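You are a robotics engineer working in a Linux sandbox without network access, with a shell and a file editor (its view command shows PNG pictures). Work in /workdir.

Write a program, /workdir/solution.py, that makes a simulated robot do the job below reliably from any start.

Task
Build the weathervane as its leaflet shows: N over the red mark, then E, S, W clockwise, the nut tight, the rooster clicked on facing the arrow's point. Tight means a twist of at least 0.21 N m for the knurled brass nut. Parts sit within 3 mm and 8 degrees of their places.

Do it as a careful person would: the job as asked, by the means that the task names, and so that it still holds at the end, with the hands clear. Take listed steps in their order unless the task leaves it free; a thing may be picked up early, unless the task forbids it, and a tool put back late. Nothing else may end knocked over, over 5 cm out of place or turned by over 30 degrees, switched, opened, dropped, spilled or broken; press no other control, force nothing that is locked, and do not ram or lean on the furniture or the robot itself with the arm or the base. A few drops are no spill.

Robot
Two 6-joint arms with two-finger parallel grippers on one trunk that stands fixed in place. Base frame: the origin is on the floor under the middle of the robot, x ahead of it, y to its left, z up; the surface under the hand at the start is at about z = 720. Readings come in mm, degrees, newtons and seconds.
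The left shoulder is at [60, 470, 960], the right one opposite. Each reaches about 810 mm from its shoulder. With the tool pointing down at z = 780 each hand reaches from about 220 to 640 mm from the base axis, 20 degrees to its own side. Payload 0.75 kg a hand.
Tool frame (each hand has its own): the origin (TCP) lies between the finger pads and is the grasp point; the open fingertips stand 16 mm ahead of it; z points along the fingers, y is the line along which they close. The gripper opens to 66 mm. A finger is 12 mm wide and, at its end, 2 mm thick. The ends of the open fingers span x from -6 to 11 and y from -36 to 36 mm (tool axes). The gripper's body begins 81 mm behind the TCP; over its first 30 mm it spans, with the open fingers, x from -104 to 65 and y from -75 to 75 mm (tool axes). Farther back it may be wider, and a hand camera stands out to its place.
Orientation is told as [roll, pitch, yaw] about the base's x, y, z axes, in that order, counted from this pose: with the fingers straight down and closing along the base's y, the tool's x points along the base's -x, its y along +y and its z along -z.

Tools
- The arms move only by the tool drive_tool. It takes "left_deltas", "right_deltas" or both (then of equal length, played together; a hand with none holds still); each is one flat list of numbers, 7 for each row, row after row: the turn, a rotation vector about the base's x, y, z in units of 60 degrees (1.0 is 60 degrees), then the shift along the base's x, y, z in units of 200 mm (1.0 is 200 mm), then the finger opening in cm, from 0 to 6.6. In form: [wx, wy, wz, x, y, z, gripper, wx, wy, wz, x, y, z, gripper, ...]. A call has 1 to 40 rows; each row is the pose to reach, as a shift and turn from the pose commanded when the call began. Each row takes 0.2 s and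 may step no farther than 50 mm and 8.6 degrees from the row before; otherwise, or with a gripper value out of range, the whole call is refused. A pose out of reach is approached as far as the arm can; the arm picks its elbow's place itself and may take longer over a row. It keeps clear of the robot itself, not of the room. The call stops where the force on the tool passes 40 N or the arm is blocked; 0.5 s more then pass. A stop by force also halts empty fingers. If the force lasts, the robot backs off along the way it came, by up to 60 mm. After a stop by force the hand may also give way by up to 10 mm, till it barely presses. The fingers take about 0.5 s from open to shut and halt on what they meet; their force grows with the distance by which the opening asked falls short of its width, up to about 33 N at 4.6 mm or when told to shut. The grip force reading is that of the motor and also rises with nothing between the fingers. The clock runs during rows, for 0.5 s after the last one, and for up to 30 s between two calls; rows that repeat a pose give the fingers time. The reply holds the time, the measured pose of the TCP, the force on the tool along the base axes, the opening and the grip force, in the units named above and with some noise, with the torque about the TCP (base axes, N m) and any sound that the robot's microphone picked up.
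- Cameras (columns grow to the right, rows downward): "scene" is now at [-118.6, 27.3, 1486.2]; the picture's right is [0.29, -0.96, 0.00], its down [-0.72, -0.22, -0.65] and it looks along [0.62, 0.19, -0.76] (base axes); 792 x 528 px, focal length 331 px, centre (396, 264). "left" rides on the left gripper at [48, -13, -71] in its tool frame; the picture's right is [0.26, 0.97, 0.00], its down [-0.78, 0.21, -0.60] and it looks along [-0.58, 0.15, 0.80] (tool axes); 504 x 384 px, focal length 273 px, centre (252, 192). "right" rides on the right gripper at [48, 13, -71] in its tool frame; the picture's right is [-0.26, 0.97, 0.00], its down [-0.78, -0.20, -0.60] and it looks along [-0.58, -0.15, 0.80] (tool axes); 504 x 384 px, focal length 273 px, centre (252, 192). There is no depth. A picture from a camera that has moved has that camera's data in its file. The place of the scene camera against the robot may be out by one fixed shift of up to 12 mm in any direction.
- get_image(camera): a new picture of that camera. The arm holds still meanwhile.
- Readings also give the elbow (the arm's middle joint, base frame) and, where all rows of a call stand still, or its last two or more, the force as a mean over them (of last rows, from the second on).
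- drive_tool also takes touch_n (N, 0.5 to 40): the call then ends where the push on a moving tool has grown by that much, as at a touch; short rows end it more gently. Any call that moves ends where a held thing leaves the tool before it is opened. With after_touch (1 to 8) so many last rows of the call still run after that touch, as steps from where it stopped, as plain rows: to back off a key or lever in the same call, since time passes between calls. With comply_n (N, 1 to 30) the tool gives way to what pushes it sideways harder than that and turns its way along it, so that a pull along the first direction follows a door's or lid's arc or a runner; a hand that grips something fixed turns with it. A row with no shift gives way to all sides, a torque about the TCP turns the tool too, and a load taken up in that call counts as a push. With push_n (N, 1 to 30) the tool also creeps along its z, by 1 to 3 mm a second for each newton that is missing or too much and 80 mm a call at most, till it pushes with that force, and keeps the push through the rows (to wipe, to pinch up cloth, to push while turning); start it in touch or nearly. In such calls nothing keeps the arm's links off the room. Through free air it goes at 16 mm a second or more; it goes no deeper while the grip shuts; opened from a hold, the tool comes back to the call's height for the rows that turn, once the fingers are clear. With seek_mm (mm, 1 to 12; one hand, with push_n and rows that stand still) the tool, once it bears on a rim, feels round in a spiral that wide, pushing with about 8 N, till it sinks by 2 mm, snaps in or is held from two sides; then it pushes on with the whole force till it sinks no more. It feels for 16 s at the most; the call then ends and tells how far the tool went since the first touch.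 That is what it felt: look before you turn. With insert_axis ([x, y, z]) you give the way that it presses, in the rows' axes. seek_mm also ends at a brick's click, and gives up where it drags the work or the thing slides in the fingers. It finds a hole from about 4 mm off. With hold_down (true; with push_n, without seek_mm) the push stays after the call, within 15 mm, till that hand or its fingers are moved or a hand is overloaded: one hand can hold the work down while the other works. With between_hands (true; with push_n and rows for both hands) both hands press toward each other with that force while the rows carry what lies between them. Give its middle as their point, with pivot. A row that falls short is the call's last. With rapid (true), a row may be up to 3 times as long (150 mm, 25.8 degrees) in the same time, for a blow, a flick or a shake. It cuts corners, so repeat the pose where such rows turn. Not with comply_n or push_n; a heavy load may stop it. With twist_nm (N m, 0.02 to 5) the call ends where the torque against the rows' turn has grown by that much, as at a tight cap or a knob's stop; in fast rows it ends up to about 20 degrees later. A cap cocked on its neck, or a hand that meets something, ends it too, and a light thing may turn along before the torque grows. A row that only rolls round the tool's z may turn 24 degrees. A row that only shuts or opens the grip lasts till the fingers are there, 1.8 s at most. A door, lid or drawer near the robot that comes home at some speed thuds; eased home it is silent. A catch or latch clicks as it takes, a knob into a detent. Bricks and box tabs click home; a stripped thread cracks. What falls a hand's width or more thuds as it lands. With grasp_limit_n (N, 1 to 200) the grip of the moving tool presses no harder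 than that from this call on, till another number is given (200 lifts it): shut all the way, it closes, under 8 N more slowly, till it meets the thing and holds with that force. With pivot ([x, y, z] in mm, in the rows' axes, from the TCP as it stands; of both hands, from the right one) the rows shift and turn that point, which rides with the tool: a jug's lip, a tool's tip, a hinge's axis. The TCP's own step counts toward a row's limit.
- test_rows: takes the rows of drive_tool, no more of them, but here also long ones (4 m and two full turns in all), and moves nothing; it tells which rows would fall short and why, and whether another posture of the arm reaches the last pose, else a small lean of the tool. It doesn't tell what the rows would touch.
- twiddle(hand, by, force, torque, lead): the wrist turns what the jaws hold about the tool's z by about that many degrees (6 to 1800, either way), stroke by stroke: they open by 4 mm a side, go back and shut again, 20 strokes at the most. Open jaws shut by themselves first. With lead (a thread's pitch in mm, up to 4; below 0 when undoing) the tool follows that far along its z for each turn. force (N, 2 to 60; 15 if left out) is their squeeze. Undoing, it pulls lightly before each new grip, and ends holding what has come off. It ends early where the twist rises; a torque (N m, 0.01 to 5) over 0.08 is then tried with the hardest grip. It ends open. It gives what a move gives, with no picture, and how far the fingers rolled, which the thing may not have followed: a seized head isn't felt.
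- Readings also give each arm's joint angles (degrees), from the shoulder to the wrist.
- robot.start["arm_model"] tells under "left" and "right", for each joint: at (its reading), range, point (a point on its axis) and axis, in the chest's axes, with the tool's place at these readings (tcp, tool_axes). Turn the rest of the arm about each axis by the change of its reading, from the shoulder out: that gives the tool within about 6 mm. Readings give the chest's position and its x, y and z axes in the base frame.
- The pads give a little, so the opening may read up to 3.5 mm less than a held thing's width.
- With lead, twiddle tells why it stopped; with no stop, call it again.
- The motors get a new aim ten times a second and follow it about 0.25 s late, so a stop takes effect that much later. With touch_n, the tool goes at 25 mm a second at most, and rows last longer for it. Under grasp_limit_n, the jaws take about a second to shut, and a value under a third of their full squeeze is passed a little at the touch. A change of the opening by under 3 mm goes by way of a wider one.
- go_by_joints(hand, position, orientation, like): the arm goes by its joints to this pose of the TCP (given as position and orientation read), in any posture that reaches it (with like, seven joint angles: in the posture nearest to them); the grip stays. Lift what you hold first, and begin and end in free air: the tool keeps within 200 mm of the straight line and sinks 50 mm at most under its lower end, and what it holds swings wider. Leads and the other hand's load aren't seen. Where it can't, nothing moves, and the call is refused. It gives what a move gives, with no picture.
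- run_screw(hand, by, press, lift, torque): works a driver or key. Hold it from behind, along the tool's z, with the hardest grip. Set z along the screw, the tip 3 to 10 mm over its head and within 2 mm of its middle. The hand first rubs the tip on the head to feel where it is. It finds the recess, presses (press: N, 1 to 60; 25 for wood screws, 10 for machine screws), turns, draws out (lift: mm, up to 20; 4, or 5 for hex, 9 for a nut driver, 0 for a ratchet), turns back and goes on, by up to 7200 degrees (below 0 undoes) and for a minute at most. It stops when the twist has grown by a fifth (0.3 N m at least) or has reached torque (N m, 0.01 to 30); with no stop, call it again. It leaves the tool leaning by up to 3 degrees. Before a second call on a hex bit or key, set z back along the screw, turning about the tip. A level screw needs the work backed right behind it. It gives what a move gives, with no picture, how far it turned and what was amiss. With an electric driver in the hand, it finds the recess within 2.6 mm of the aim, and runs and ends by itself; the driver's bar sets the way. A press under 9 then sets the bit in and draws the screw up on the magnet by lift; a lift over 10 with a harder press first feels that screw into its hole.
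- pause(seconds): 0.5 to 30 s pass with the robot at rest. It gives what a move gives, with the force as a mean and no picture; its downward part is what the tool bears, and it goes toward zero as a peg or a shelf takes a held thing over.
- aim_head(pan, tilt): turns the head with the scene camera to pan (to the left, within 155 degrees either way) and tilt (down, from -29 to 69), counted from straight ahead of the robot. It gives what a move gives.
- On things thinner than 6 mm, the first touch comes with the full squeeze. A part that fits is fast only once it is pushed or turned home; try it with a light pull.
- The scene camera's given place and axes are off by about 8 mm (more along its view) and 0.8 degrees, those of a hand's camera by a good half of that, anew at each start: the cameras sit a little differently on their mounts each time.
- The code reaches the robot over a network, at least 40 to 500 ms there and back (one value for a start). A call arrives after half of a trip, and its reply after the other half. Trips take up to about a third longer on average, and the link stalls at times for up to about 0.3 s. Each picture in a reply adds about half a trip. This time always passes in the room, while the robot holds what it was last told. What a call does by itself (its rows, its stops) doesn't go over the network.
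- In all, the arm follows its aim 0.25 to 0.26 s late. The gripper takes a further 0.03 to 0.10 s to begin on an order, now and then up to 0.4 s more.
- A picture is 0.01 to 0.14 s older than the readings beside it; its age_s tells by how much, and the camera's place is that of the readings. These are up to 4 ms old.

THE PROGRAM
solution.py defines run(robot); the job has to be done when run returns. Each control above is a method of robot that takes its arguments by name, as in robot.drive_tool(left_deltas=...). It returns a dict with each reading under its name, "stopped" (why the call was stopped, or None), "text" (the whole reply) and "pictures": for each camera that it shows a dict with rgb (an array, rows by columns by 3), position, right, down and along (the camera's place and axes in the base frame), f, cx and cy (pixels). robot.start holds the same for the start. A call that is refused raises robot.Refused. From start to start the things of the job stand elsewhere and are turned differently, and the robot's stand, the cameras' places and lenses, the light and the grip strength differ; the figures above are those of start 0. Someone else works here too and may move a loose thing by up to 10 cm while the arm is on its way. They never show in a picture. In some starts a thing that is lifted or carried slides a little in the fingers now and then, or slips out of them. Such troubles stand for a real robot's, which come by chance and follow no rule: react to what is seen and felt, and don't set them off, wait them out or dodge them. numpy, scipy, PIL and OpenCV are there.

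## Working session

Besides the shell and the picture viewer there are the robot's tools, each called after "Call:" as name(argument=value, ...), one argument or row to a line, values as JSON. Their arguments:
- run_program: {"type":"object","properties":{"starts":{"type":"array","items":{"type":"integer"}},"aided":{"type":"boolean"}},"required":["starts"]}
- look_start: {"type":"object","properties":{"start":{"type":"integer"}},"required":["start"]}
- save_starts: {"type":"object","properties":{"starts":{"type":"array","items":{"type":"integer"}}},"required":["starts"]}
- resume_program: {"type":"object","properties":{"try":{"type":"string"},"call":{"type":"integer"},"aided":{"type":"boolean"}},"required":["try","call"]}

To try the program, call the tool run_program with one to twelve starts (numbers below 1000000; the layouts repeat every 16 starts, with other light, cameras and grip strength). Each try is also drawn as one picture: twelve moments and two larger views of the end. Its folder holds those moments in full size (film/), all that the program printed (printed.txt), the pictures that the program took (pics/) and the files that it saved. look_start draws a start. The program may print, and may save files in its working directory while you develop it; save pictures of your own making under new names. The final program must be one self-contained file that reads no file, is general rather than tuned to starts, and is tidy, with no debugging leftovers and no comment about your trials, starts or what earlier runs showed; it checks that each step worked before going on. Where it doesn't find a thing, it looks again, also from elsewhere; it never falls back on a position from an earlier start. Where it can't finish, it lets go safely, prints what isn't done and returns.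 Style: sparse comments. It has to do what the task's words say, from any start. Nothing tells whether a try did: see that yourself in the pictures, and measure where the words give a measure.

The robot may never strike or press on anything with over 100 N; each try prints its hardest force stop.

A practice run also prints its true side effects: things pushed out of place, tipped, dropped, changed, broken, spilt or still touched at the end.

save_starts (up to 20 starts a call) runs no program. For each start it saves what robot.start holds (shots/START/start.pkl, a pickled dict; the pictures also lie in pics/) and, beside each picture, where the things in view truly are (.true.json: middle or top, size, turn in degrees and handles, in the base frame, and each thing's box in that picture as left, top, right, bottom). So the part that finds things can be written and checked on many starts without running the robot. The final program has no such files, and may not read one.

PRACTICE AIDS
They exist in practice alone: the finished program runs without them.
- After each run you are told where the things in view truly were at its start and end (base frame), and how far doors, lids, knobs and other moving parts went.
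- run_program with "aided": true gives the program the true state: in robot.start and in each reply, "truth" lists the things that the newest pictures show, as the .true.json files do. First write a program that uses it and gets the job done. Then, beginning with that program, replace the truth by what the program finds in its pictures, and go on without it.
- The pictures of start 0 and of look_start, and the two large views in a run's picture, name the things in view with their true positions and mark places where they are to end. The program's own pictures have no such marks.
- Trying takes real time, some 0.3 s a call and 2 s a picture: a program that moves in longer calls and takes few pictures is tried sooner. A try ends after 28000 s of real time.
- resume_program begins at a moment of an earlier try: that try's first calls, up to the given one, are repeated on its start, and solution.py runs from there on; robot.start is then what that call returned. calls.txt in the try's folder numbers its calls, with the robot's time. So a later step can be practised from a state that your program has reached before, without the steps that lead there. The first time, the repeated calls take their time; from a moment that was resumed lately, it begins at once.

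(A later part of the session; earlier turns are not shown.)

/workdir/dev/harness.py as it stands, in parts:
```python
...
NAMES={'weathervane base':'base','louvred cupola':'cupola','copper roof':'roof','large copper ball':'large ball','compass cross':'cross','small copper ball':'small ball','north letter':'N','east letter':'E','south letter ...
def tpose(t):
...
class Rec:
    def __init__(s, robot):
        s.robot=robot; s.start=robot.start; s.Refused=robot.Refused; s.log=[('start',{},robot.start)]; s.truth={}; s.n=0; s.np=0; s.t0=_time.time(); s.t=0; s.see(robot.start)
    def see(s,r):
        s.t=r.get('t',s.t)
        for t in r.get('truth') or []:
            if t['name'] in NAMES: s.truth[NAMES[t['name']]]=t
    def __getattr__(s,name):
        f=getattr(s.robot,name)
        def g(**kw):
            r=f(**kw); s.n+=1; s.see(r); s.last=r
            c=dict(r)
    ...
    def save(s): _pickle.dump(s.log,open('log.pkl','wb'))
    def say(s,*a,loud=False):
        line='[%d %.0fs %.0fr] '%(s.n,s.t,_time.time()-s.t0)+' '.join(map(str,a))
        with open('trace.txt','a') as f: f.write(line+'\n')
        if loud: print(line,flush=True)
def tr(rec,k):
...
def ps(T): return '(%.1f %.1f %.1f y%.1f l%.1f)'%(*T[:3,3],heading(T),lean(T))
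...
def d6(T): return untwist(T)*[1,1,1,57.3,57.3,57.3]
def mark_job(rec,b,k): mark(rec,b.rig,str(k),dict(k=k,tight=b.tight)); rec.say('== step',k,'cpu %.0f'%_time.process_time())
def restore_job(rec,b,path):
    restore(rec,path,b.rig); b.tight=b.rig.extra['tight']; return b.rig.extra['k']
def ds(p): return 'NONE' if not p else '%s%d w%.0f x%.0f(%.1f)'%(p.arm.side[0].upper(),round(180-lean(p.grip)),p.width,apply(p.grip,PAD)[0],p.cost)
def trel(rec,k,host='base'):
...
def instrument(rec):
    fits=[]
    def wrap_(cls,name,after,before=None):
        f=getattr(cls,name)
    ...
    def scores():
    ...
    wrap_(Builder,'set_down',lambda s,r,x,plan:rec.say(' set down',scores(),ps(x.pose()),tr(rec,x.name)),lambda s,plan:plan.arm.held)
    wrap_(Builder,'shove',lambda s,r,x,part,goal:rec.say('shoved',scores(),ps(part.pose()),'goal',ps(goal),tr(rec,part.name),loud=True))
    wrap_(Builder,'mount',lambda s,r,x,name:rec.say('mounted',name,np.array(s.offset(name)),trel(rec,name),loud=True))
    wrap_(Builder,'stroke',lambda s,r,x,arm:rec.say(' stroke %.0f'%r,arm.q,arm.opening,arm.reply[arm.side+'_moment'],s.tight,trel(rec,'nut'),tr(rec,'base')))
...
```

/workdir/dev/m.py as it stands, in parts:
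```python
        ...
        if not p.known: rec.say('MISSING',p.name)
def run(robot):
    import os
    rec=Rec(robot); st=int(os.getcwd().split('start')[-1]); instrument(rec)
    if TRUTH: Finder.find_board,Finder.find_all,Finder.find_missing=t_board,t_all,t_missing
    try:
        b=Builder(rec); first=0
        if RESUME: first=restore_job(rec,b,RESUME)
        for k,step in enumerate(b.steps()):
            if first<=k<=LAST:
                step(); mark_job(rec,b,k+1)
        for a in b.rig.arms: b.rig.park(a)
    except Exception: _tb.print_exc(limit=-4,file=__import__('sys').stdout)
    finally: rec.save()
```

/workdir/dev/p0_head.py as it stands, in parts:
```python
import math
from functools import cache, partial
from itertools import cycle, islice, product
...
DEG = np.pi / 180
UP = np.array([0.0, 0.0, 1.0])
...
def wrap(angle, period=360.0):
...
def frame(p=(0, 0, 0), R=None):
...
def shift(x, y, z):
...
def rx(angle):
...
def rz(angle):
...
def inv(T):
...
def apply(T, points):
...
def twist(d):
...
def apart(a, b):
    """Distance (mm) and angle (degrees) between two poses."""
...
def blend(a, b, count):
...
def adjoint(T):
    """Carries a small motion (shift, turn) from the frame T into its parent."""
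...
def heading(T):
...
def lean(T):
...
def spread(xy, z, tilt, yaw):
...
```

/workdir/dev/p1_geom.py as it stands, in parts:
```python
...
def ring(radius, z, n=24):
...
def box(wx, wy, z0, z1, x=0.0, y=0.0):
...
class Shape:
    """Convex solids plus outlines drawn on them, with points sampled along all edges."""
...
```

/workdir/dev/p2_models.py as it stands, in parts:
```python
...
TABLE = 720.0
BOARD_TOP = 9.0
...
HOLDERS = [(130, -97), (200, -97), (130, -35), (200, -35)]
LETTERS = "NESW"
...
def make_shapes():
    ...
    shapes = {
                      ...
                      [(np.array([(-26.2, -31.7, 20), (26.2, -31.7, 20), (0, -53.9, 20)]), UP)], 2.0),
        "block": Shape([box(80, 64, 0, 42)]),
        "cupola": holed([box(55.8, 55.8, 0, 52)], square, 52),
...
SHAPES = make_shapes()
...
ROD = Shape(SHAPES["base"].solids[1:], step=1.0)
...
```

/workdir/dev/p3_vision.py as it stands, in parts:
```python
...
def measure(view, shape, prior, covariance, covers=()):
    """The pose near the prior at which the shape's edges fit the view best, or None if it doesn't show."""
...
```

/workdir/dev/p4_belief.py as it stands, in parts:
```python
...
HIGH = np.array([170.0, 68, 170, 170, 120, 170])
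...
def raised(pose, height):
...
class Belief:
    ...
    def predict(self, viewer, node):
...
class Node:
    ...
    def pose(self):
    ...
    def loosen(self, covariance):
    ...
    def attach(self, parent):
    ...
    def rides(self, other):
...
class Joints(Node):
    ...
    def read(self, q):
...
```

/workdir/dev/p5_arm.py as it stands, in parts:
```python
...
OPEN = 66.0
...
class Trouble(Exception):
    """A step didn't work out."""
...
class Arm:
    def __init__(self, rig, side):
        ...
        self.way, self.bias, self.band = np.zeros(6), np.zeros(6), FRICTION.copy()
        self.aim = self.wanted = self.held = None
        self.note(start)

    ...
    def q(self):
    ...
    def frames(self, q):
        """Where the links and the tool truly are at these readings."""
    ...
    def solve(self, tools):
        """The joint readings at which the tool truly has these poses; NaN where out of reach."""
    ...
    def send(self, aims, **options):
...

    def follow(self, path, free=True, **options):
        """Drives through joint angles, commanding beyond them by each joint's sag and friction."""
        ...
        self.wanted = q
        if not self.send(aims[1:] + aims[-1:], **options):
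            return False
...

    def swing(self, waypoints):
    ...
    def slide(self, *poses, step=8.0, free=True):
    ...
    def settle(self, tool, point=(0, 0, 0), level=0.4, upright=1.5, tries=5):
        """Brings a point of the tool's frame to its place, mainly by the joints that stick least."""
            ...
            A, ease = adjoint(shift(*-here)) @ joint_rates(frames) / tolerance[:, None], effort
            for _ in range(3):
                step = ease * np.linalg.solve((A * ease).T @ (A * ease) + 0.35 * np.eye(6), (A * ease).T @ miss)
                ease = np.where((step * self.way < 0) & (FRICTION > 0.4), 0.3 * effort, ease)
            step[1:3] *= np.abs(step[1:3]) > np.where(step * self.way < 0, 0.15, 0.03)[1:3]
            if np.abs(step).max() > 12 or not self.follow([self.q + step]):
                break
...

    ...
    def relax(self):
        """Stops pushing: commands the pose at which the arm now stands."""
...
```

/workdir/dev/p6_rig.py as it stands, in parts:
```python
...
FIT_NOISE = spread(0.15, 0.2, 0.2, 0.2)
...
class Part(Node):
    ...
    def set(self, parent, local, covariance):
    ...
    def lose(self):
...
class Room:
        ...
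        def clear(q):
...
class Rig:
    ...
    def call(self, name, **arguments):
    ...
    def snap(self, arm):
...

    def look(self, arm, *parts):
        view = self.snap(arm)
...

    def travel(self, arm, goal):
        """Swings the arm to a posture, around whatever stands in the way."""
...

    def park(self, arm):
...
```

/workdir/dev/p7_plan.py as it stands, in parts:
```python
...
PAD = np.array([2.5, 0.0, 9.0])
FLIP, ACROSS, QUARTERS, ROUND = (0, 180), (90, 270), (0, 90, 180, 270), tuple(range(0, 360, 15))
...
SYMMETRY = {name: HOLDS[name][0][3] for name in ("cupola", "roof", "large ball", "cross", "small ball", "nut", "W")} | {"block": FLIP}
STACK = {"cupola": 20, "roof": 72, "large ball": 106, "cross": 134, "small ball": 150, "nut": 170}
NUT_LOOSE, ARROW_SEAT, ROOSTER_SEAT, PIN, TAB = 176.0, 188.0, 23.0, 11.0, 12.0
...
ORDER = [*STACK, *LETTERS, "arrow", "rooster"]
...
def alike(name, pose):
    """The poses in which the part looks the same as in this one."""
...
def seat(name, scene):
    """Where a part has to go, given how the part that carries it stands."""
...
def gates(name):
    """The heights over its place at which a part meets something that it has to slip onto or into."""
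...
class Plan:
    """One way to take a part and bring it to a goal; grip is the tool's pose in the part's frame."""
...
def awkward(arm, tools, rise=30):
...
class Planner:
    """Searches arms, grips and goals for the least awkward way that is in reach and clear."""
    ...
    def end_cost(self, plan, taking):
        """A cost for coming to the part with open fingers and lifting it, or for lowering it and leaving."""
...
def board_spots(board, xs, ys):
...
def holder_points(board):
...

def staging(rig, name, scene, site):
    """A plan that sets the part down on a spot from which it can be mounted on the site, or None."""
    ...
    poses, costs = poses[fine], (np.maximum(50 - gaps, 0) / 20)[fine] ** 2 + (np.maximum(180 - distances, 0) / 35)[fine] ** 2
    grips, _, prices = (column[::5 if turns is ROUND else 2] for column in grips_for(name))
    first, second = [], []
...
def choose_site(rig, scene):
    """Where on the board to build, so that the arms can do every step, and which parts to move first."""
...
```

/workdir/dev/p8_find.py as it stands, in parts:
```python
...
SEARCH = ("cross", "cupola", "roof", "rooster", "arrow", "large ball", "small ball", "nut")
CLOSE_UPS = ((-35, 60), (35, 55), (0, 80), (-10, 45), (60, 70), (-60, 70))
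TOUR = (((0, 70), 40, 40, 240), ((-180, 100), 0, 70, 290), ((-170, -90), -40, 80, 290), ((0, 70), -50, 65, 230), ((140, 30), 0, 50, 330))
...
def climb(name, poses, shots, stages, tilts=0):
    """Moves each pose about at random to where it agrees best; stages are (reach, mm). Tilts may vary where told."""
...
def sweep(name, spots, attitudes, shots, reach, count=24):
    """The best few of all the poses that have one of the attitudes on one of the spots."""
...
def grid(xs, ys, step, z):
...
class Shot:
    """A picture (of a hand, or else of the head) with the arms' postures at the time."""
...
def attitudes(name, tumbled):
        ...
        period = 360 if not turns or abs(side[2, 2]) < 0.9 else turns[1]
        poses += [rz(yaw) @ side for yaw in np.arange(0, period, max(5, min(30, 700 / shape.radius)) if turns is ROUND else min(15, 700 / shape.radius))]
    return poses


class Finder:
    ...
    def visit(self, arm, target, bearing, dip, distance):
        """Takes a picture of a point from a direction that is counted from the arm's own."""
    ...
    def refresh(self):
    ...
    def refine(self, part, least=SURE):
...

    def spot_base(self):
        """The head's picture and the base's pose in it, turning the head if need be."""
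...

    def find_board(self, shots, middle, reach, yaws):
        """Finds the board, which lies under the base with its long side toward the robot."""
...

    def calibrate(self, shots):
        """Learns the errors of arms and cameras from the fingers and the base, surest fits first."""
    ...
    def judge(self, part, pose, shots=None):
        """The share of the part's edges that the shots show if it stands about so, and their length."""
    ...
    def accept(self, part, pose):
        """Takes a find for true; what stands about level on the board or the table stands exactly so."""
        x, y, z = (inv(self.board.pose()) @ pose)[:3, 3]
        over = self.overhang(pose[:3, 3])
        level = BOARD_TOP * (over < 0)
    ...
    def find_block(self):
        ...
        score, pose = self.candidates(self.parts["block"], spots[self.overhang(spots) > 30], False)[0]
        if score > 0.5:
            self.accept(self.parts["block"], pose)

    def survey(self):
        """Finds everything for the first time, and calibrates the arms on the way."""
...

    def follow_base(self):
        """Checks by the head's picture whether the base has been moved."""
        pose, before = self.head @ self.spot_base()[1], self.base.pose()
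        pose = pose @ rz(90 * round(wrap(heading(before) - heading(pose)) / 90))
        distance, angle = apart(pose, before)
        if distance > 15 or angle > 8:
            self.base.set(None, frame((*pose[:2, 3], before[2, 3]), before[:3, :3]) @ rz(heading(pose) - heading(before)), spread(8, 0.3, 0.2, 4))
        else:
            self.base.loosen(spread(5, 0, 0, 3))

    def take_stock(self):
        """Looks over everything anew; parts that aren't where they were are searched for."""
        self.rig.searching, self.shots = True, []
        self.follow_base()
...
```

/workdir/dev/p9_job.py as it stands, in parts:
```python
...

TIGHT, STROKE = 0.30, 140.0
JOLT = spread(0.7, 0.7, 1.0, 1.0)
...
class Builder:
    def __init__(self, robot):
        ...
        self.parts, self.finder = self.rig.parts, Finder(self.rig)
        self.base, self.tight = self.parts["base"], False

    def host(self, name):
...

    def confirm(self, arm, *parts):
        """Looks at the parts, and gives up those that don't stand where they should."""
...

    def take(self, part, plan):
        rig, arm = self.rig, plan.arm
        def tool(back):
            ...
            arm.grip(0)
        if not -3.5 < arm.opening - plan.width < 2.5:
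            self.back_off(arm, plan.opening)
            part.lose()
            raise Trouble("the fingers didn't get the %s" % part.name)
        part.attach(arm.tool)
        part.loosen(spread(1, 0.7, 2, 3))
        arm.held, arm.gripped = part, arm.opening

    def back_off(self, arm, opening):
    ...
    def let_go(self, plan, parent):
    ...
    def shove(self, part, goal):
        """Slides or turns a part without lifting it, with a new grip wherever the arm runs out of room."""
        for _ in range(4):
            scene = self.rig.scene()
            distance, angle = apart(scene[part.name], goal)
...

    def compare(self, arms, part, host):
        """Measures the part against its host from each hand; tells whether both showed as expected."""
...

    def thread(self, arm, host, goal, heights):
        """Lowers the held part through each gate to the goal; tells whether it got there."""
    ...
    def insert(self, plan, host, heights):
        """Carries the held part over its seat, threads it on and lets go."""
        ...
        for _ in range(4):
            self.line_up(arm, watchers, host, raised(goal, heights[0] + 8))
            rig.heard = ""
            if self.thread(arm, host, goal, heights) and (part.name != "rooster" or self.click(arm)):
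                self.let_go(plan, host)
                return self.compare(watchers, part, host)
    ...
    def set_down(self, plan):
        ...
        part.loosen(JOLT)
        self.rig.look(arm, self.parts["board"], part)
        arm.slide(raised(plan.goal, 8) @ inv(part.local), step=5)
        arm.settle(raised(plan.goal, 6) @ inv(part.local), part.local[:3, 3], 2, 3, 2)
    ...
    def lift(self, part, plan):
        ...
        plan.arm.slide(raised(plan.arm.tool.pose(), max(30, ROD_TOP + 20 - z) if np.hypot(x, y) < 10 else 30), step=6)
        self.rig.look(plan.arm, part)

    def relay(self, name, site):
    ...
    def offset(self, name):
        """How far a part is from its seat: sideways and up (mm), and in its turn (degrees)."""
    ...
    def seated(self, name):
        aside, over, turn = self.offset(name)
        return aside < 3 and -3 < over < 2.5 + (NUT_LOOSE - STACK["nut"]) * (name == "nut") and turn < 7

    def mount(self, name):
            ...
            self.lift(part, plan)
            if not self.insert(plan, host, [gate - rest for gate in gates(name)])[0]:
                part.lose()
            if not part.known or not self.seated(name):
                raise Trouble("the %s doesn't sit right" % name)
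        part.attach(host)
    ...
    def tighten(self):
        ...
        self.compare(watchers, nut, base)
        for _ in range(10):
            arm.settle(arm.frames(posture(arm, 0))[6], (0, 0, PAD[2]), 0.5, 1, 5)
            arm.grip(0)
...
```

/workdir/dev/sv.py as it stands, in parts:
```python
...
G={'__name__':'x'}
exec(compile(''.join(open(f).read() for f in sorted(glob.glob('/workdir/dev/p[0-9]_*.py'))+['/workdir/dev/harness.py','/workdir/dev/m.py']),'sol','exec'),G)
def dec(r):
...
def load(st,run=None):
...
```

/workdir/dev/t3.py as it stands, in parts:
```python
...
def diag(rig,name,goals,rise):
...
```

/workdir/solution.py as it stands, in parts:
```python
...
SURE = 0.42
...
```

View /workdir/pics/a.png

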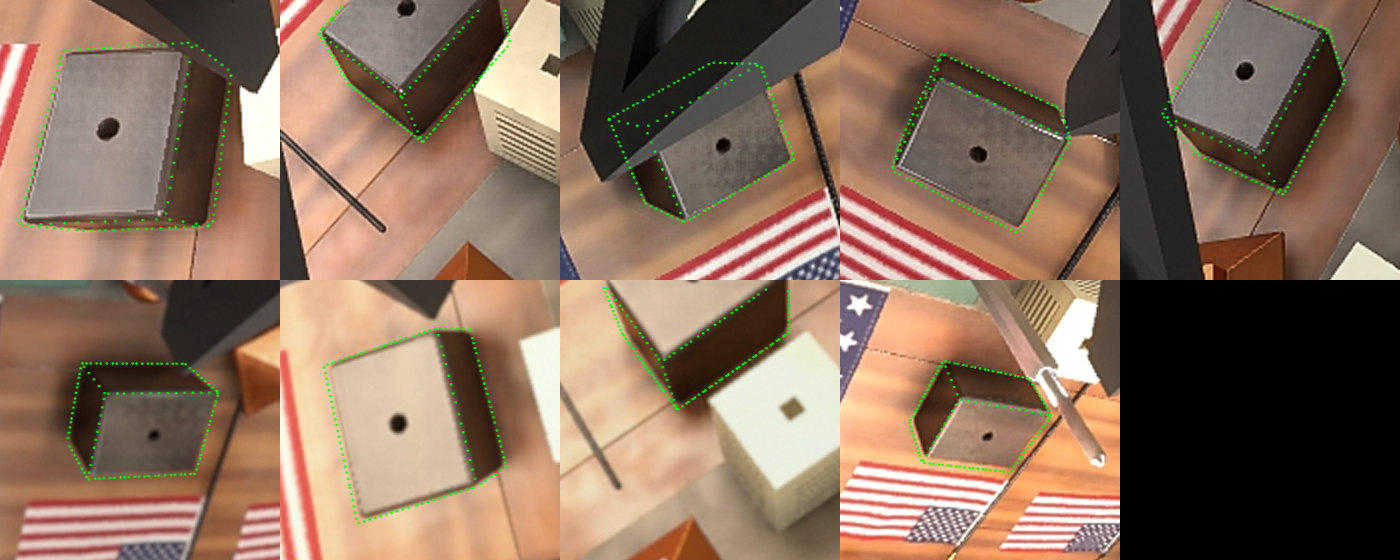

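```bash
cd /workdir/dev && cat > /tmp/v.py <<'E'
import sys; sys.path.insert(0,'/workdir/dev')
from d2 import *
from itertools import product
D=[]
for st,(x,y) in ((1,(-112.7,222.2)),(7,(-115.5,220.6)),(9,(-115.7,221.2))):
    rig,f,T,sc=load(st); f.base.set(None,T['base'],spread(6,.3,.2,1)); f.board.set(f.base,inv(T['base'])@T['board'],spread(.5,.3,.2,.3)); f.board.attach(None); f.calibrate(f.shots); f.refine(f.board); f.refresh()
    P=f.board.pose()@shift(x,y,0); D+=[(s.view,inv(s.camera)@P,s.covers) for s in f.shots]
def sc(a,b,c):
    sh=Shape([box(a,b,0,c)],[(ring(4,c,12),UP)]); F=[measure(v,sh,p,spread(1.5,.5,.3,.5),cv) for v,p,cv in D]; F=[x for x in F if x]
    return sum(x.score*x.trace.length for x in F)/sum(x.trace.length for x in F)
p=[78,58,42]
for it in range(2):
  for i in range(3):
    R={d:sc(*(np.array(p)+d*np.eye(3)[i])) for d in (-3,-2,-1,0,1,2,3)}; d=max(R,key=R.get); p[i]+=d; print(p,round(R[d],2))
E
python3 /tmp/v.py | tail -2
python3 - <<'E'
s=open('p5_arm.py').read()
s=s.replace('''    def follow(self, path, free=True, **options):''','''    def follow(self, path, free=True, hold=1, **options):''')
s=s.replace("self.send(aims[1:] + aims[-1:], **options)","self.send(aims[1:] + aims[-1:] * hold, **options)")
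s=s.replace("or not self.follow([self.q + step]):","or not self.follow([self.q + step], hold=4):")
s=s.replace("self.aim = self.wanted = self.held = None","self.aim = self.wanted = self.held = self.plan = None")
open('p5_arm.py','w').write(s)

s=open('p7_plan.py').read()
a=s.index('def staging('); b=s.index("    grips, _, prices =")
s=s[:a]+'''def free_poses(name, scene, site):
    """Poses on the board in which the part would stand clear of everything, with their costs."""
    shape, turns = SHAPES[name], SYMMETRY.get(name)
    others = [apply(pose, SHAPES[other].points[::5]) for other, pose in scene.items() if other not in (name, "board")]
    others += [holder_points(scene["board"])] + [apply(pose, SHAPES["base"].points[::12]) for pose in blend(scene["base"], site, 4)]
    tree = cKDTree(np.concatenate(others)[:, :2])
    yaws = (0,) if turns is ROUND else range(0, 90 if turns is QUARTERS else 360, 15 if turns is QUARTERS else 30)
    poses = np.array([frame(p) @ rz(yaw) for p in board_spots(scene["board"], range(-225, 226, 25), range(-100, 101, 25)) for yaw in yaws])
    outline = shape.points[::len(shape.points) // 40]
    gaps = tree.query(outline @ poses[:, :2, :3].swapaxes(1, 2) + poses[:, None, :2, 3])[0].min(1)
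    distances = np.linalg.norm(poses[:, :2, 3] - site[:2, 3], axis=1)
    fine = (gaps > 20) & (distances > 100)
    return poses[fine], (np.maximum(50 - gaps, 0) / 20)[fine] ** 2 + (np.maximum(180 - distances, 0) / 35)[fine] ** 2


def free_holders(name, scene):
    poses = np.array([scene["board"] @ shift(x, y, BOARD_TOP) @ rz(turn) for x, y in HOLDERS for turn in FLIP])
    return poses[[all(apart(pose, scene[other])[0] > 20 for other in scene if other != name) for pose in poses]]


def putting_down(rig, arm, scene):
    """A plan that puts what the hand holds on a free spot (a letter in a free holder), or None."""
    name, grip = arm.held.name, inv(arm.held.local)
    if name in LETTERS:
        poses = free_holders(name, scene)
        costs = np.zeros(len(poses))
    else:
        poses, costs = free_poses(name, scene, scene["base"])
        costs = np.repeat(costs, len(SYMMETRY.get(name, (0,))))
        poses = alike(name, poses[:, None]).reshape(-1, 4, 4)
    costs, planner = costs + awkward(arm, poses @ grip), Planner(rig, name, scene)
    plans = [Plan(arm, grip, arm.plan.width, poses[k]) for k in np.argsort(costs)[:200:1 + len(costs) // 500] if costs[k] < np.inf]
    return next((plan for plan in plans if planner.end_cost(plan, False) < np.inf), None)


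def staging(rig, name, scene, site):
    """A plan that sets the part down on a spot from which it can be mounted on the site, or None."""
    turns = SYMMETRY.get(name)
    poses, costs = free_poses(name, scene, site)
'''+s[b:]
open('p7_plan.py','w').write(s)

s=open('p9_job.py').read()
s=s.replace("TIGHT, STROKE = 0.30, 140.0","TIGHT, STROKE = 0.36, 140.0")
a=s.index('    def confirm('); b=s.index('    def take(')
s=s[:a]+'''    def refit(self, arm, view, part, doubt):
        """Fits a part; if it fits much better when the doubt is added, it has shifted by that much."""
        prior, covariance = self.rig.belief.predict(arm.camera, part)
        covers = self.rig.covers(arm.camera.pose(), part)
        near, far = (measure(view, part.shape, prior, covariance + FIT_NOISE + extra, covers) for extra in (0, doubt))
        if near and far and far.score > max(near.score + 0.07, 0.5):
            part.loosen(doubt)
        return self.rig.fit(arm.camera, view, part)

    def confirm(self, arm, part):
        """Looks at a part and its neighbours, and gives up those that don't stand where they should."""
        view, middle = self.rig.snap(arm), part.pose()[:3, 3]
        fit = self.refit(arm, view, part, spread(5, 2, 3, 6))
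        gone = [part] if fit and fit.score < SURE and fit.trace.share > 0.25 else []
        for other in [self.parts[name] for name in ORDER]:
            if other is not part and not other.built and np.linalg.norm(other.pose()[:3, 3] - middle) < 150:
                fit = self.rig.fit(arm.camera, view, other, 0.55, share=0.8)
                gone += [other] if fit and fit.score < 0.22 else []
        if gone:
            raise Trouble("the %s isn't where it was" % gone[0].name)

'''+s[b:]
s=s.replace('''        if not -3.5 < arm.opening - plan.width < 2.5:
            self.back_off(arm, plan.opening)
            part.lose()
''','''        if not -5 < arm.opening - plan.width < 2.5 or arm.opening < 1:
            self.back_off(arm, plan.opening)
            part.loosen(spread(3, 1, 3, 5))
''')
s=s.replace("arm.held, arm.gripped = part, arm.opening","arm.held, arm.gripped, arm.plan = part, arm.opening, plan")
a=s.index('    def compare('); b=s.index('    def thread(')
s=s[:a]+'''    def play(self, part):
        """How a held part may have slid between the pads or turned about them."""
        pads = adjoint(inv(part.local) @ shift(*PAD))
        return pads @ np.diag(np.array([4, 0.5, 5, 2 * DEG, 9 * DEG, 2 * DEG]) ** 2) @ pads.T

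    def compare(self, arms, part, host):
        """Measures the part against its host from each hand: whether each showed, and the correction."""
        best, views = {part: 0, host: 0}, [self.rig.snap(arm) for arm in arms]
        before = inv(host.pose()) @ part.pose()
        for arm, view in zip(arms, views):
            held = any(hand.held is part for hand in self.rig.arms)
            fits = [(host, self.rig.fit(arm.camera, view, host)),
                    (part, self.refit(arm, view, part, self.play(part) if held else spread(2, 5, 4, 6)))]
            if host is self.base:
                fits.append((host, self.rig.fit(arm.camera, view, host, shape=ROD)))
            for thing, fit in fits:
                best[thing] = max(best[thing], fit.score if fit else 0)
        return best[part] > SURE, best[host] > SURE, np.linalg.norm((inv(host.pose()) @ part.pose() - before)[:2, 3])

    def line_up(self, arm, watchers, host, goal):
        """Holds the part at the goal (in the host's frame), looking and correcting until both agree."""
        part = arm.held
        for k in range(5):
            part.loosen(0.1 * JOLT)
            *seen, change = self.compare(watchers, part, host)
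            if k and all(seen) and change < 0.8:
                return
            part.loosen(0 if seen[0] else spread(3, 3, 5, 5))
            host.loosen(0 if seen[1] else spread(3, 0, 0, 5))
            if all(seen):
                arm.slide(host.pose() @ raised(goal, 2) @ inv(part.local), step=5)
                arm.settle(host.pose() @ goal @ inv(part.local), part.local[:3, 3], 0.7, 4, 3)
        if not all(seen):
            raise Trouble("the %s can't be lined up" % part.name)

    def check_grip(self, plan):
        """Makes sure that the hand can bring the part to its goal the way it now holds it."""
        part = plan.arm.held
        distance, angle = apart(inv(part.local), plan.grip)
        if distance > 4 or angle > 6:
            actual = Plan(plan.arm, inv(part.local), plan.width, plan.goal)
            if Planner(self.rig, part.name, self.rig.scene(), gates(part.name)[0] + 15).end_cost(actual, False) == np.inf:
                raise Trouble("the %s has shifted too far in the fingers" % part.name)

'''+s[b:]
s=s.replace('''            self.line_up(arm, watchers, host, raised(goal, heights[0] + 8))
''','''            self.line_up(arm, watchers, host, raised(goal, heights[0] + 8))
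            if host.name != "board":
                self.check_grip(plan)
''')
s=s.replace('''        for _ in range(4):
            self.line_up''','''        for _ in range(3):
            self.line_up''')
s=s.replace('''        self.rig.look(arm, self.parts["board"], part)
''','''        self.compare([arm], part, self.parts["board"])
''')
s=s.replace('''        self.rig.look(plan.arm, part)
''','''        self.refit(plan.arm, self.rig.snap(plan.arm), part, self.play(part))
''')
s=s.replace("-3 < over < 2.5 + (NUT_LOOSE","-3.5 < over < 3 + (NUT_LOOSE")
s=s.replace('''            if not self.insert(plan, host, [gate - rest for gate in gates(name)])[0]:
                part.lose()
            if not part.known or not self.seated(name):
                raise''','''            if not self.insert(plan, host, [gate - rest for gate in gates(name)])[0] or not self.seated(name):
                part.lose()
                raise''')
a=s.index('        for _ in range(10):\n            arm.settle(arm.frames(posture')
s=s[:a]+'''        for _ in range(14):
            arm.settle(arm.frames(posture(arm, 0))[6], (0, 0, PAD[2]), 0.5, 1, 5)
            arm.grip(0)
            if not 22.5 < arm.opening < 30:
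                self.back_off(arm, 42)
                raise Trouble("the fingers didn't get the nut")
            turned = self.stroke(arm)
            arm.relax()
            arm.grip(42)
            nut.local = raised(nut.local, -min(turned / 360 * PITCH, max(0, height() - STACK["nut"] + 1)))
            nut.loosen(spread(0.1, 0.3, 0.3, 10))
            if self.tight:
                break
            arm.swing([np.r_[arm.q[:5], -STROKE]])
        arm.slide(raised(arm.tool.pose(), 30))
        nut.loosen(spread(0.3, 2, 1, 10))
        self.compare(watchers, nut, base)
        self.tight = self.tight and height() < STACK["nut"] + 3.5
        if not self.tight:
            raise Trouble("the nut isn't tight")

    def stroke(self, arm):
        """One turn of the wrist. Where the twist rises, it goes on in small steps and reads the twist."""
        start = arm.q[5]
        if not arm.follow([np.r_[arm.q[:5], roll] for roll in np.arange(start + 7, STROKE, 7)], free=False, twist_nm=0.2):
            posture = arm.q
            for roll in np.arange(posture[5] + 4, min(posture[5] + 50, HIGH[5]), 2.5):
                arm.follow([np.r_[posture[:5], roll]], free=False, hold=3)
                self.tight = arm.reply[arm.side + "_moment"][2] > TIGHT
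                if self.tight:
                    break
        return arm.q[5] - start

    def prepare(self):
        """Slides the base to where the arms can work on it, after moving what would be in the way."""
        site, relays = choose_site(self.rig, self.rig.scene())
        for name in relays:
            self.relay(name, site)
        self.shove(self.base, site)

    def point_arrow(self):
        self.shove(self.parts["arrow"], seat("arrow", self.rig.scene()))

    def unload(self, arm):
        """Puts down whatever the hand holds; what is only being shoved is let go."""
        part = arm.held
        try:
            plan = None if part is self.base or part.built else putting_down(self.rig, arm, self.rig.scene())
            if plan and part.name in LETTERS:
                self.insert(plan, self.parts["board"], [TAB])
            elif plan:
                self.set_down(plan)
        finally:
            if arm.held:
                if not (part is self.base or part.built):
                    self.lower(arm)
                self.let_go(arm.plan, self.host(part.name) if part.built else None)

    def lower(self, arm):
        """The last resort: lowers the held part over a free spot, whichever way up it is."""
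        part, scene = arm.held, self.rig.scene()
        poses, costs = free_poses("cupola" if part.shape.radius < 50 else "roof", {k: v for k, v in scene.items() if k != part.name}, scene["base"])
        corners = apply(part.pose(), part.shape.corners)
        tools = np.repeat(arm.tool.pose()[None], len(poses), 0)
        tools[:, :3, 3] += poses[:, :3, 3] - (*corners[:, :2].mean(0), corners[:, 2].min())
        costs = costs + awkward(arm, tools)
        if costs.min(initial=np.inf) < np.inf:
            with suppress(Trouble):
                self.rig.travel(arm, arm.solve(raised(tools[costs.argmin()], 30)))
                arm.slide(tools[costs.argmin()], step=4)

    def clear_hands(self):
        for arm in self.rig.arms:
            with suppress(Trouble):
                if arm.held:
                    self.unload(arm)
            try:
                self.rig.park(arm)
            except Trouble:
                self.back_off(arm, min(OPEN, arm.opening + 10))
                with suppress(Trouble):
                    self.rig.park(arm)

    def attempt(self, step, *arguments, tries=5):
        """Does a step; after any trouble, empties the hands, looks over everything and tries again."""
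        for k in range(tries):
            try:
                if self.unsure:
                    self.clear_hands()
                    self.finder.take_stock()
                    self.unsure = False
                return step(*arguments)
            except Trouble as trouble:
                self.unsure = True
                print("Setback:", trouble)
                if k == tries - 1:
                    raise

    def review(self):
        """Looks at the finished vane from both sides, and takes back what doesn't sit right."""
        self.finder.shots = []
        for arm, (height, bearing) in product(self.rig.arms, ((250, -30), (180, 30))):
            self.finder.visit(arm, apply(self.base.pose(), (0, 0, height)), bearing, 30, 220)
        for name in ORDER[:2:-1]:
            part = self.parts[name]
            part.loosen(spread(0.7, 1, 1, 3))
            self.finder.refine(part)
            score, length = self.finder.judge(part, part.pose())
            if name not in STACK and (score < 0.4 * length / (length + 120) or not self.seated(name)):
                part.lose()
                self.unsure = True
        self.finder.shots = []

    def remaining(self):
        """The steps that are still to do, in their order."""
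        steps = [("the %s isn't on" % name, partial(self.mount, name)) for name in STACK if not self.parts[name].built]
        steps += [("the nut isn't tight", self.tighten)] * (not self.tight)
        steps += [("the %s isn't in its slot" % name, self.mount_letter) for name in LETTERS if not self.parts[name].built]
        if not self.parts["arrow"].built:
            steps += [("the arrow isn't on", partial(self.mount, "arrow"))]
        elif abs(wrap(heading(self.parts["arrow"].pose()) - heading(self.base.pose()))) > 5.5:
            steps += [("the arrow doesn't point west", self.point_arrow)]
        return steps + [("the rooster isn't on", partial(self.mount, "rooster"))] * (not self.parts["rooster"].built)

    def next_step(self):
        for _, step in self.remaining()[:1]:
            step()

    def steps(self):
        yield self.finder.survey
        yield self.prepare_if_possible
        for _ in range(3):
            for _ in range(25):
                if self.remaining():
                    yield partial(self.attempt, self.next_step)
            yield partial(self.attempt, self.review)
            if not self.remaining():
                break

    def prepare_if_possible(self):
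        with suppress(Trouble):
            self.attempt(self.prepare, tries=4)
'''
s=s.replace('self.base, self.tight = self.parts["base"], False','self.base, self.tight, self.unsure = self.parts["base"], False, False')
s=s.replace("TIGHT, STROKE = 0.36, 140.0","TIGHT, STROKE, PITCH = 0.36, 140.0, 1.0")
open('p9_job.py','w').write(s)
s=open('p0_head.py').read()
s=s.replace("from functools","from contextlib import suppress\nfrom functools")
open('p0_head.py','w').write(s)
s=open('p6_rig.py').read()
a=s.index('    def look('); b=s.index('    def travel(')
s=s[:a]+s[b:]
open('p6_rig.py','w').write(s)
E
```

```text
[78, 61, 41] 0.73
[78, 61, 41] 0.73
```

```bash
cd /workdir/dev && python3 - <<'E'
s=open('p2_models.py').read()
s=s.replace('Shape([box(80, 64, 0, 42)])','Shape([box(78, 61, 0, 41)], [(ring(4, 41, 12), UP)])')
open('p2_models.py','w').write(s)
s=open('p8_find.py').read()
s=s.replace('''np.arange(0, period, max(5, min(30, 700 / shape.radius)) if turns is ROUND else min(15, 700 / shape.radius))]''','''np.arange(0, period, min(30 if turns is ROUND else 15, 700 / shape.radius))]''')
s=s.replace("        if score > 0.5:\n            self.accept(self.parts[\"block\"]","        if score > 0.54:\n            self.accept(self.parts[\"block\"]")
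a=s.index('    def spot_base'); b=s.index('    def find_board')
s=s[:a]+'''    def overview(self):
        """The head's picture, and the poses in it that look most like the base, with their scores."""
        for arm in self.rig.arms:
            self.rig.park(arm)
        shots = [Shot(self.rig)]
        shots[0].settle(self.rig, False)
        poses = sweep("base", grid((250, 700), (-300, 400), 7, TABLE + BOARD_TOP), [rz(yaw) for yaw in range(0, 90, 7)], shots, 2)
        return shots[0], *climb("base", poses, shots, ((2, 5), (2, 3), (1, 2), (1, 1.5)))

    def spot_base(self):
        for pan, tilt in ((0, 52), (25, 55), (-20, 55), (10, 62)):
            shot, poses, values = self.overview()
            if values.max() > 0.5:
                return shot, poses[values.argmax()]
            self.rig.call("aim_head", pan=pan, tilt=tilt)
        raise Trouble("the base is nowhere to be seen")

'''+s[b:]
a=s.index('    def follow_base'); b=s.index('    def take_stock')
s=s[:a]+'''    def follow_base(self):
        """Checks by the head's picture whether the base has been moved."""
        (_, poses, values), before = self.overview(), self.base.pose()
        poses = self.head @ poses
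        distances = np.linalg.norm((poses - before)[:, :2, 3], axis=1)
        k = (values + 0.1 * (distances < 15) - (distances > 130)).argmax()
        turn = wrap(heading(poses[k]) - heading(before), 90)
        if distances[k] > 15 or abs(turn) > 8:
            self.base.set(None, frame((*poses[k, :2, 3], before[2, 3]), before[:3, :3]) @ rz(turn), spread(8, 0.3, 0.2, 4))
        else:
            self.base.loosen(spread(5, 0, 0, 3))

'''+s[b:]
s=s.replace('''        x, y, z = (inv(self.board.pose()) @ pose)[:3, 3]
        over =''','''        if part.name in REVERSIBLE and pose[2, 2] < 0:
            pose = pose @ shift(0, 0, part.shape.high[2]) @ rx(180)
        x, y, z = (inv(self.board.pose()) @ pose)[:3, 3]
        over =''')
s=s.replace("CLOSE_UPS =",'REVERSIBLE = ("cupola", "large ball", "small ball")\nCLOSE_UPS =')
open('p8_find.py','w').write(s)

s=open('harness.py').read()
s=s.replace("dict(k=k,tight=b.tight)","dict(k=k,tight=b.tight,head=b.finder.head,unsure=b.unsure)")
s=s.replace("b.tight=b.rig.extra['tight'];","b.tight=b.rig.extra['tight']; b.finder.head=b.rig.extra['head']; b.unsure=b.rig.extra['unsure'];")
s=s.replace("s.truth={}; s.n=0","s.truth={}; s.seen={}; s.n=0")
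s=s.replace("if t['name'] in NAMES: s.truth[NAMES[t['name']]]=t","""if t['name'] in NAMES:
                k=NAMES[t['name']]; o=s.truth.get(k); s.truth[k]=t
                if o and getattr(s,'rig',0) and not any(a.held and (s.rig.parts[k] is a.held or s.rig.parts[k].rides(a.held)) for a in s.rig.arms) and s.rig.parts[k].known:
                    d=np.linalg.norm(np.subtract(o['centre'],t['centre'])); e=np.linalg.norm(apply(s.rig.parts[k].pose(),SHAPES[k].middle)-t['centre'])
                    if d>6 and e>18: s.say('MOVED',tr(s,k),'from',o['centre'],loud=True)""")
s=s.replace("""loud=True))
    wrap_(Builder,'mount',lambda s,r,x,name:rec.say('mounted',name,np.array(s.offset(name)),trel(rec,name),loud=True))""","""))
    wrap_(Builder,'mount',lambda s,r,x,name:rec.say('mounted',name,np.array(s.offset(name)),trel(rec,name)))""")
s+='''    def err(f,k):
        if k not in rec.truth: return '-'
        T=f.base.pose()@inv(tpose(rec.truth['base']))@tpose(rec.truth[k]); P=f.parts[k].pose(); c=f.base.pose()@inv(tpose(rec.truth['base']))@np.r_[rec.truth[k]['centre'],1]
        return 'err %s yaw %.0f lean %.0f/%d'%((apply(P,SHAPES[k].middle)-c[:3]).round(0),0 if SYMMETRY.get(k) is ROUND else wrap(heading(P)-heading(T),(SYMMETRY.get(k) or (0,360))[1]),lean(P),rec.truth[k]['tilt'])
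    wrap_(Finder,'candidates',lambda s,r,x,part,sp,tum:rec.say('  cands',part.name,'tumbled'*tum,len(s.shots),[(int(100*v),*(inv(s.board.pose())@P)[:3,3].round().astype(int).tolist(),int(lean(P))) for v,P in r[:3]]))
    wrap_(Finder,'accept',lambda s,r,x,part,pose:rec.say(' found',part.name,scores(),err(s,part.name)),lambda *a:fits.clear())
    wrap_(Finder,'find_letters',lambda s,r,x,names:rec.say(' letters',[(k,s.parts[k].known and err(s,k)) for k in names]))
    wrap_(Finder,'find_mark',lambda s,r,x:rec.say(' board',len(s.shots),err(s,'board'),ps(s.base.pose()),tr(rec,'base')))
    wrap_(Finder,'follow_base',lambda s,r,x:rec.say(' base',ps(x),ps(s.base.pose()),tr(rec,'base')),lambda s:s.base.pose())
    wrap_(Finder,'judge',lambda s,r,x,part,pose,shots=None:(shots or part.known) and fits.append('%s:%d/%d'%(part.name[:3],100*r[0],r[1])))
    wrap_(Finder,'read_letters',lambda s,r,x,names,shots:rec.say('  read',' '.join(t.split('/')[0] for t in scores().split())),lambda *a:fits.clear())
    wrap_(Finder,'find_missing',lambda *a:0,lambda s:rec.say(' stock',scores(),[p.name for p in s.parts.values() if not p.known]))
    wrap_(Builder,'review',lambda s,r,x:rec.say('review',[(k,np.array(s.offset(k)),trel(rec,k)) for k in ORDER if s.parts[k].known],[a for a,_ in s.remaining()]))
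    wrap_(Builder,'clear_hands',lambda *a:0,lambda s:rec.say('TROUBLE',repr(__import__('sys').exc_info()[1]),scores(),[a.held and a.held.name for a in s.rig.arms]))
    f0=Trouble.__init__
    Trouble.__init__=lambda s,m:(f0(s,m),rec.say('RAISE',m,' '.join(fits)))[0]
    wrap_(Arm,'follow',lambda s,r,x,path,free=True,hold=1,**k:hold==3 and rec.say('   wring %.1f %.1f'%(path[-1][5],s.q[5]),s.reply[s.side+'_moment']))
'''
open('harness.py','w').write(s)
open('m.py','w').write('''

def run(robot):
    rec=Rec(robot); instrument(rec); b=None
    try:
        b=Builder(rec); rec.rig=b.rig; k=first=0
        if RESUME: k=first=restore_job(rec,b,RESUME)
        for j,step in enumerate(b.steps()):
            if j>=min(first,2) and k<=LAST:
                step(); k+=1; mark_job(rec,b,k)
    except Trouble as t: print('Gave up:',t)
    except Exception: _tb.print_exc(limit=-4,file=__import__('sys').stdout); rec.say(_tb.format_exc())
    finally:
        try: b.clear_hands()
        except Exception: rec.say(_tb.format_exc())
        rec.save(); print(rec.n,'calls',[a for a,_ in b.remaining()])
''')
E
cat > d4.py <<'E'
from d2 import *
os.chdir('/tmp'); open('trace.txt','w')
for st in map(int,sys.argv[1:]):
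    rig,f,T,sc=load(st); S=f.shots; f.shots=[]; rec=Rec(rig.robot); rec.truth=rig.robot.truth; rec.rig=rig
    if st==int(sys.argv[1]): instrument(rec); R=rec
    R.truth=rec.truth
    first=[S[0]]+S[6:7]; rest=[s for s in S if s not in first]
    def visit(arm,*a):
        if first and first[0].arm is arm: f.shots.append(first.pop(0))
        else: R.say('visit',arm.side,a)
    f.visit=visit; f.tour=lambda:f.shots.extend(rest); rig.park=lambda a:0
    for a in rig.arms: a.anchor=lambda:0; a.swing=lambda x:0
    try: f.survey(); f.shots=S; f.tour=lambda:f.shots.extend(S); f.take_stock()
    except Trouble as e: print(e)
print(open('trace.txt').read().replace('[0 0s ','['))
E
python3 d4.py 7 | cut -c1-210
```

```text
Traceback (most recent call last):
  File "/workdir/dev/d4.py", line 4, in <module>
    rig,f,T,sc=load(st); S=f.shots; f.shots=[]; rec=Rec(rig.robot); rec.truth=rig.robot.truth; rec.rig=rig
               ~~~~^^^^
  File "/workdir/dev/sv.py", line 27, in load
    return rig,f,{k:G['true_pose'](bot,k) for k in bot.truth},scene
                    ~^^^^^^^^^^^^^
KeyError: 'true_pose'
```

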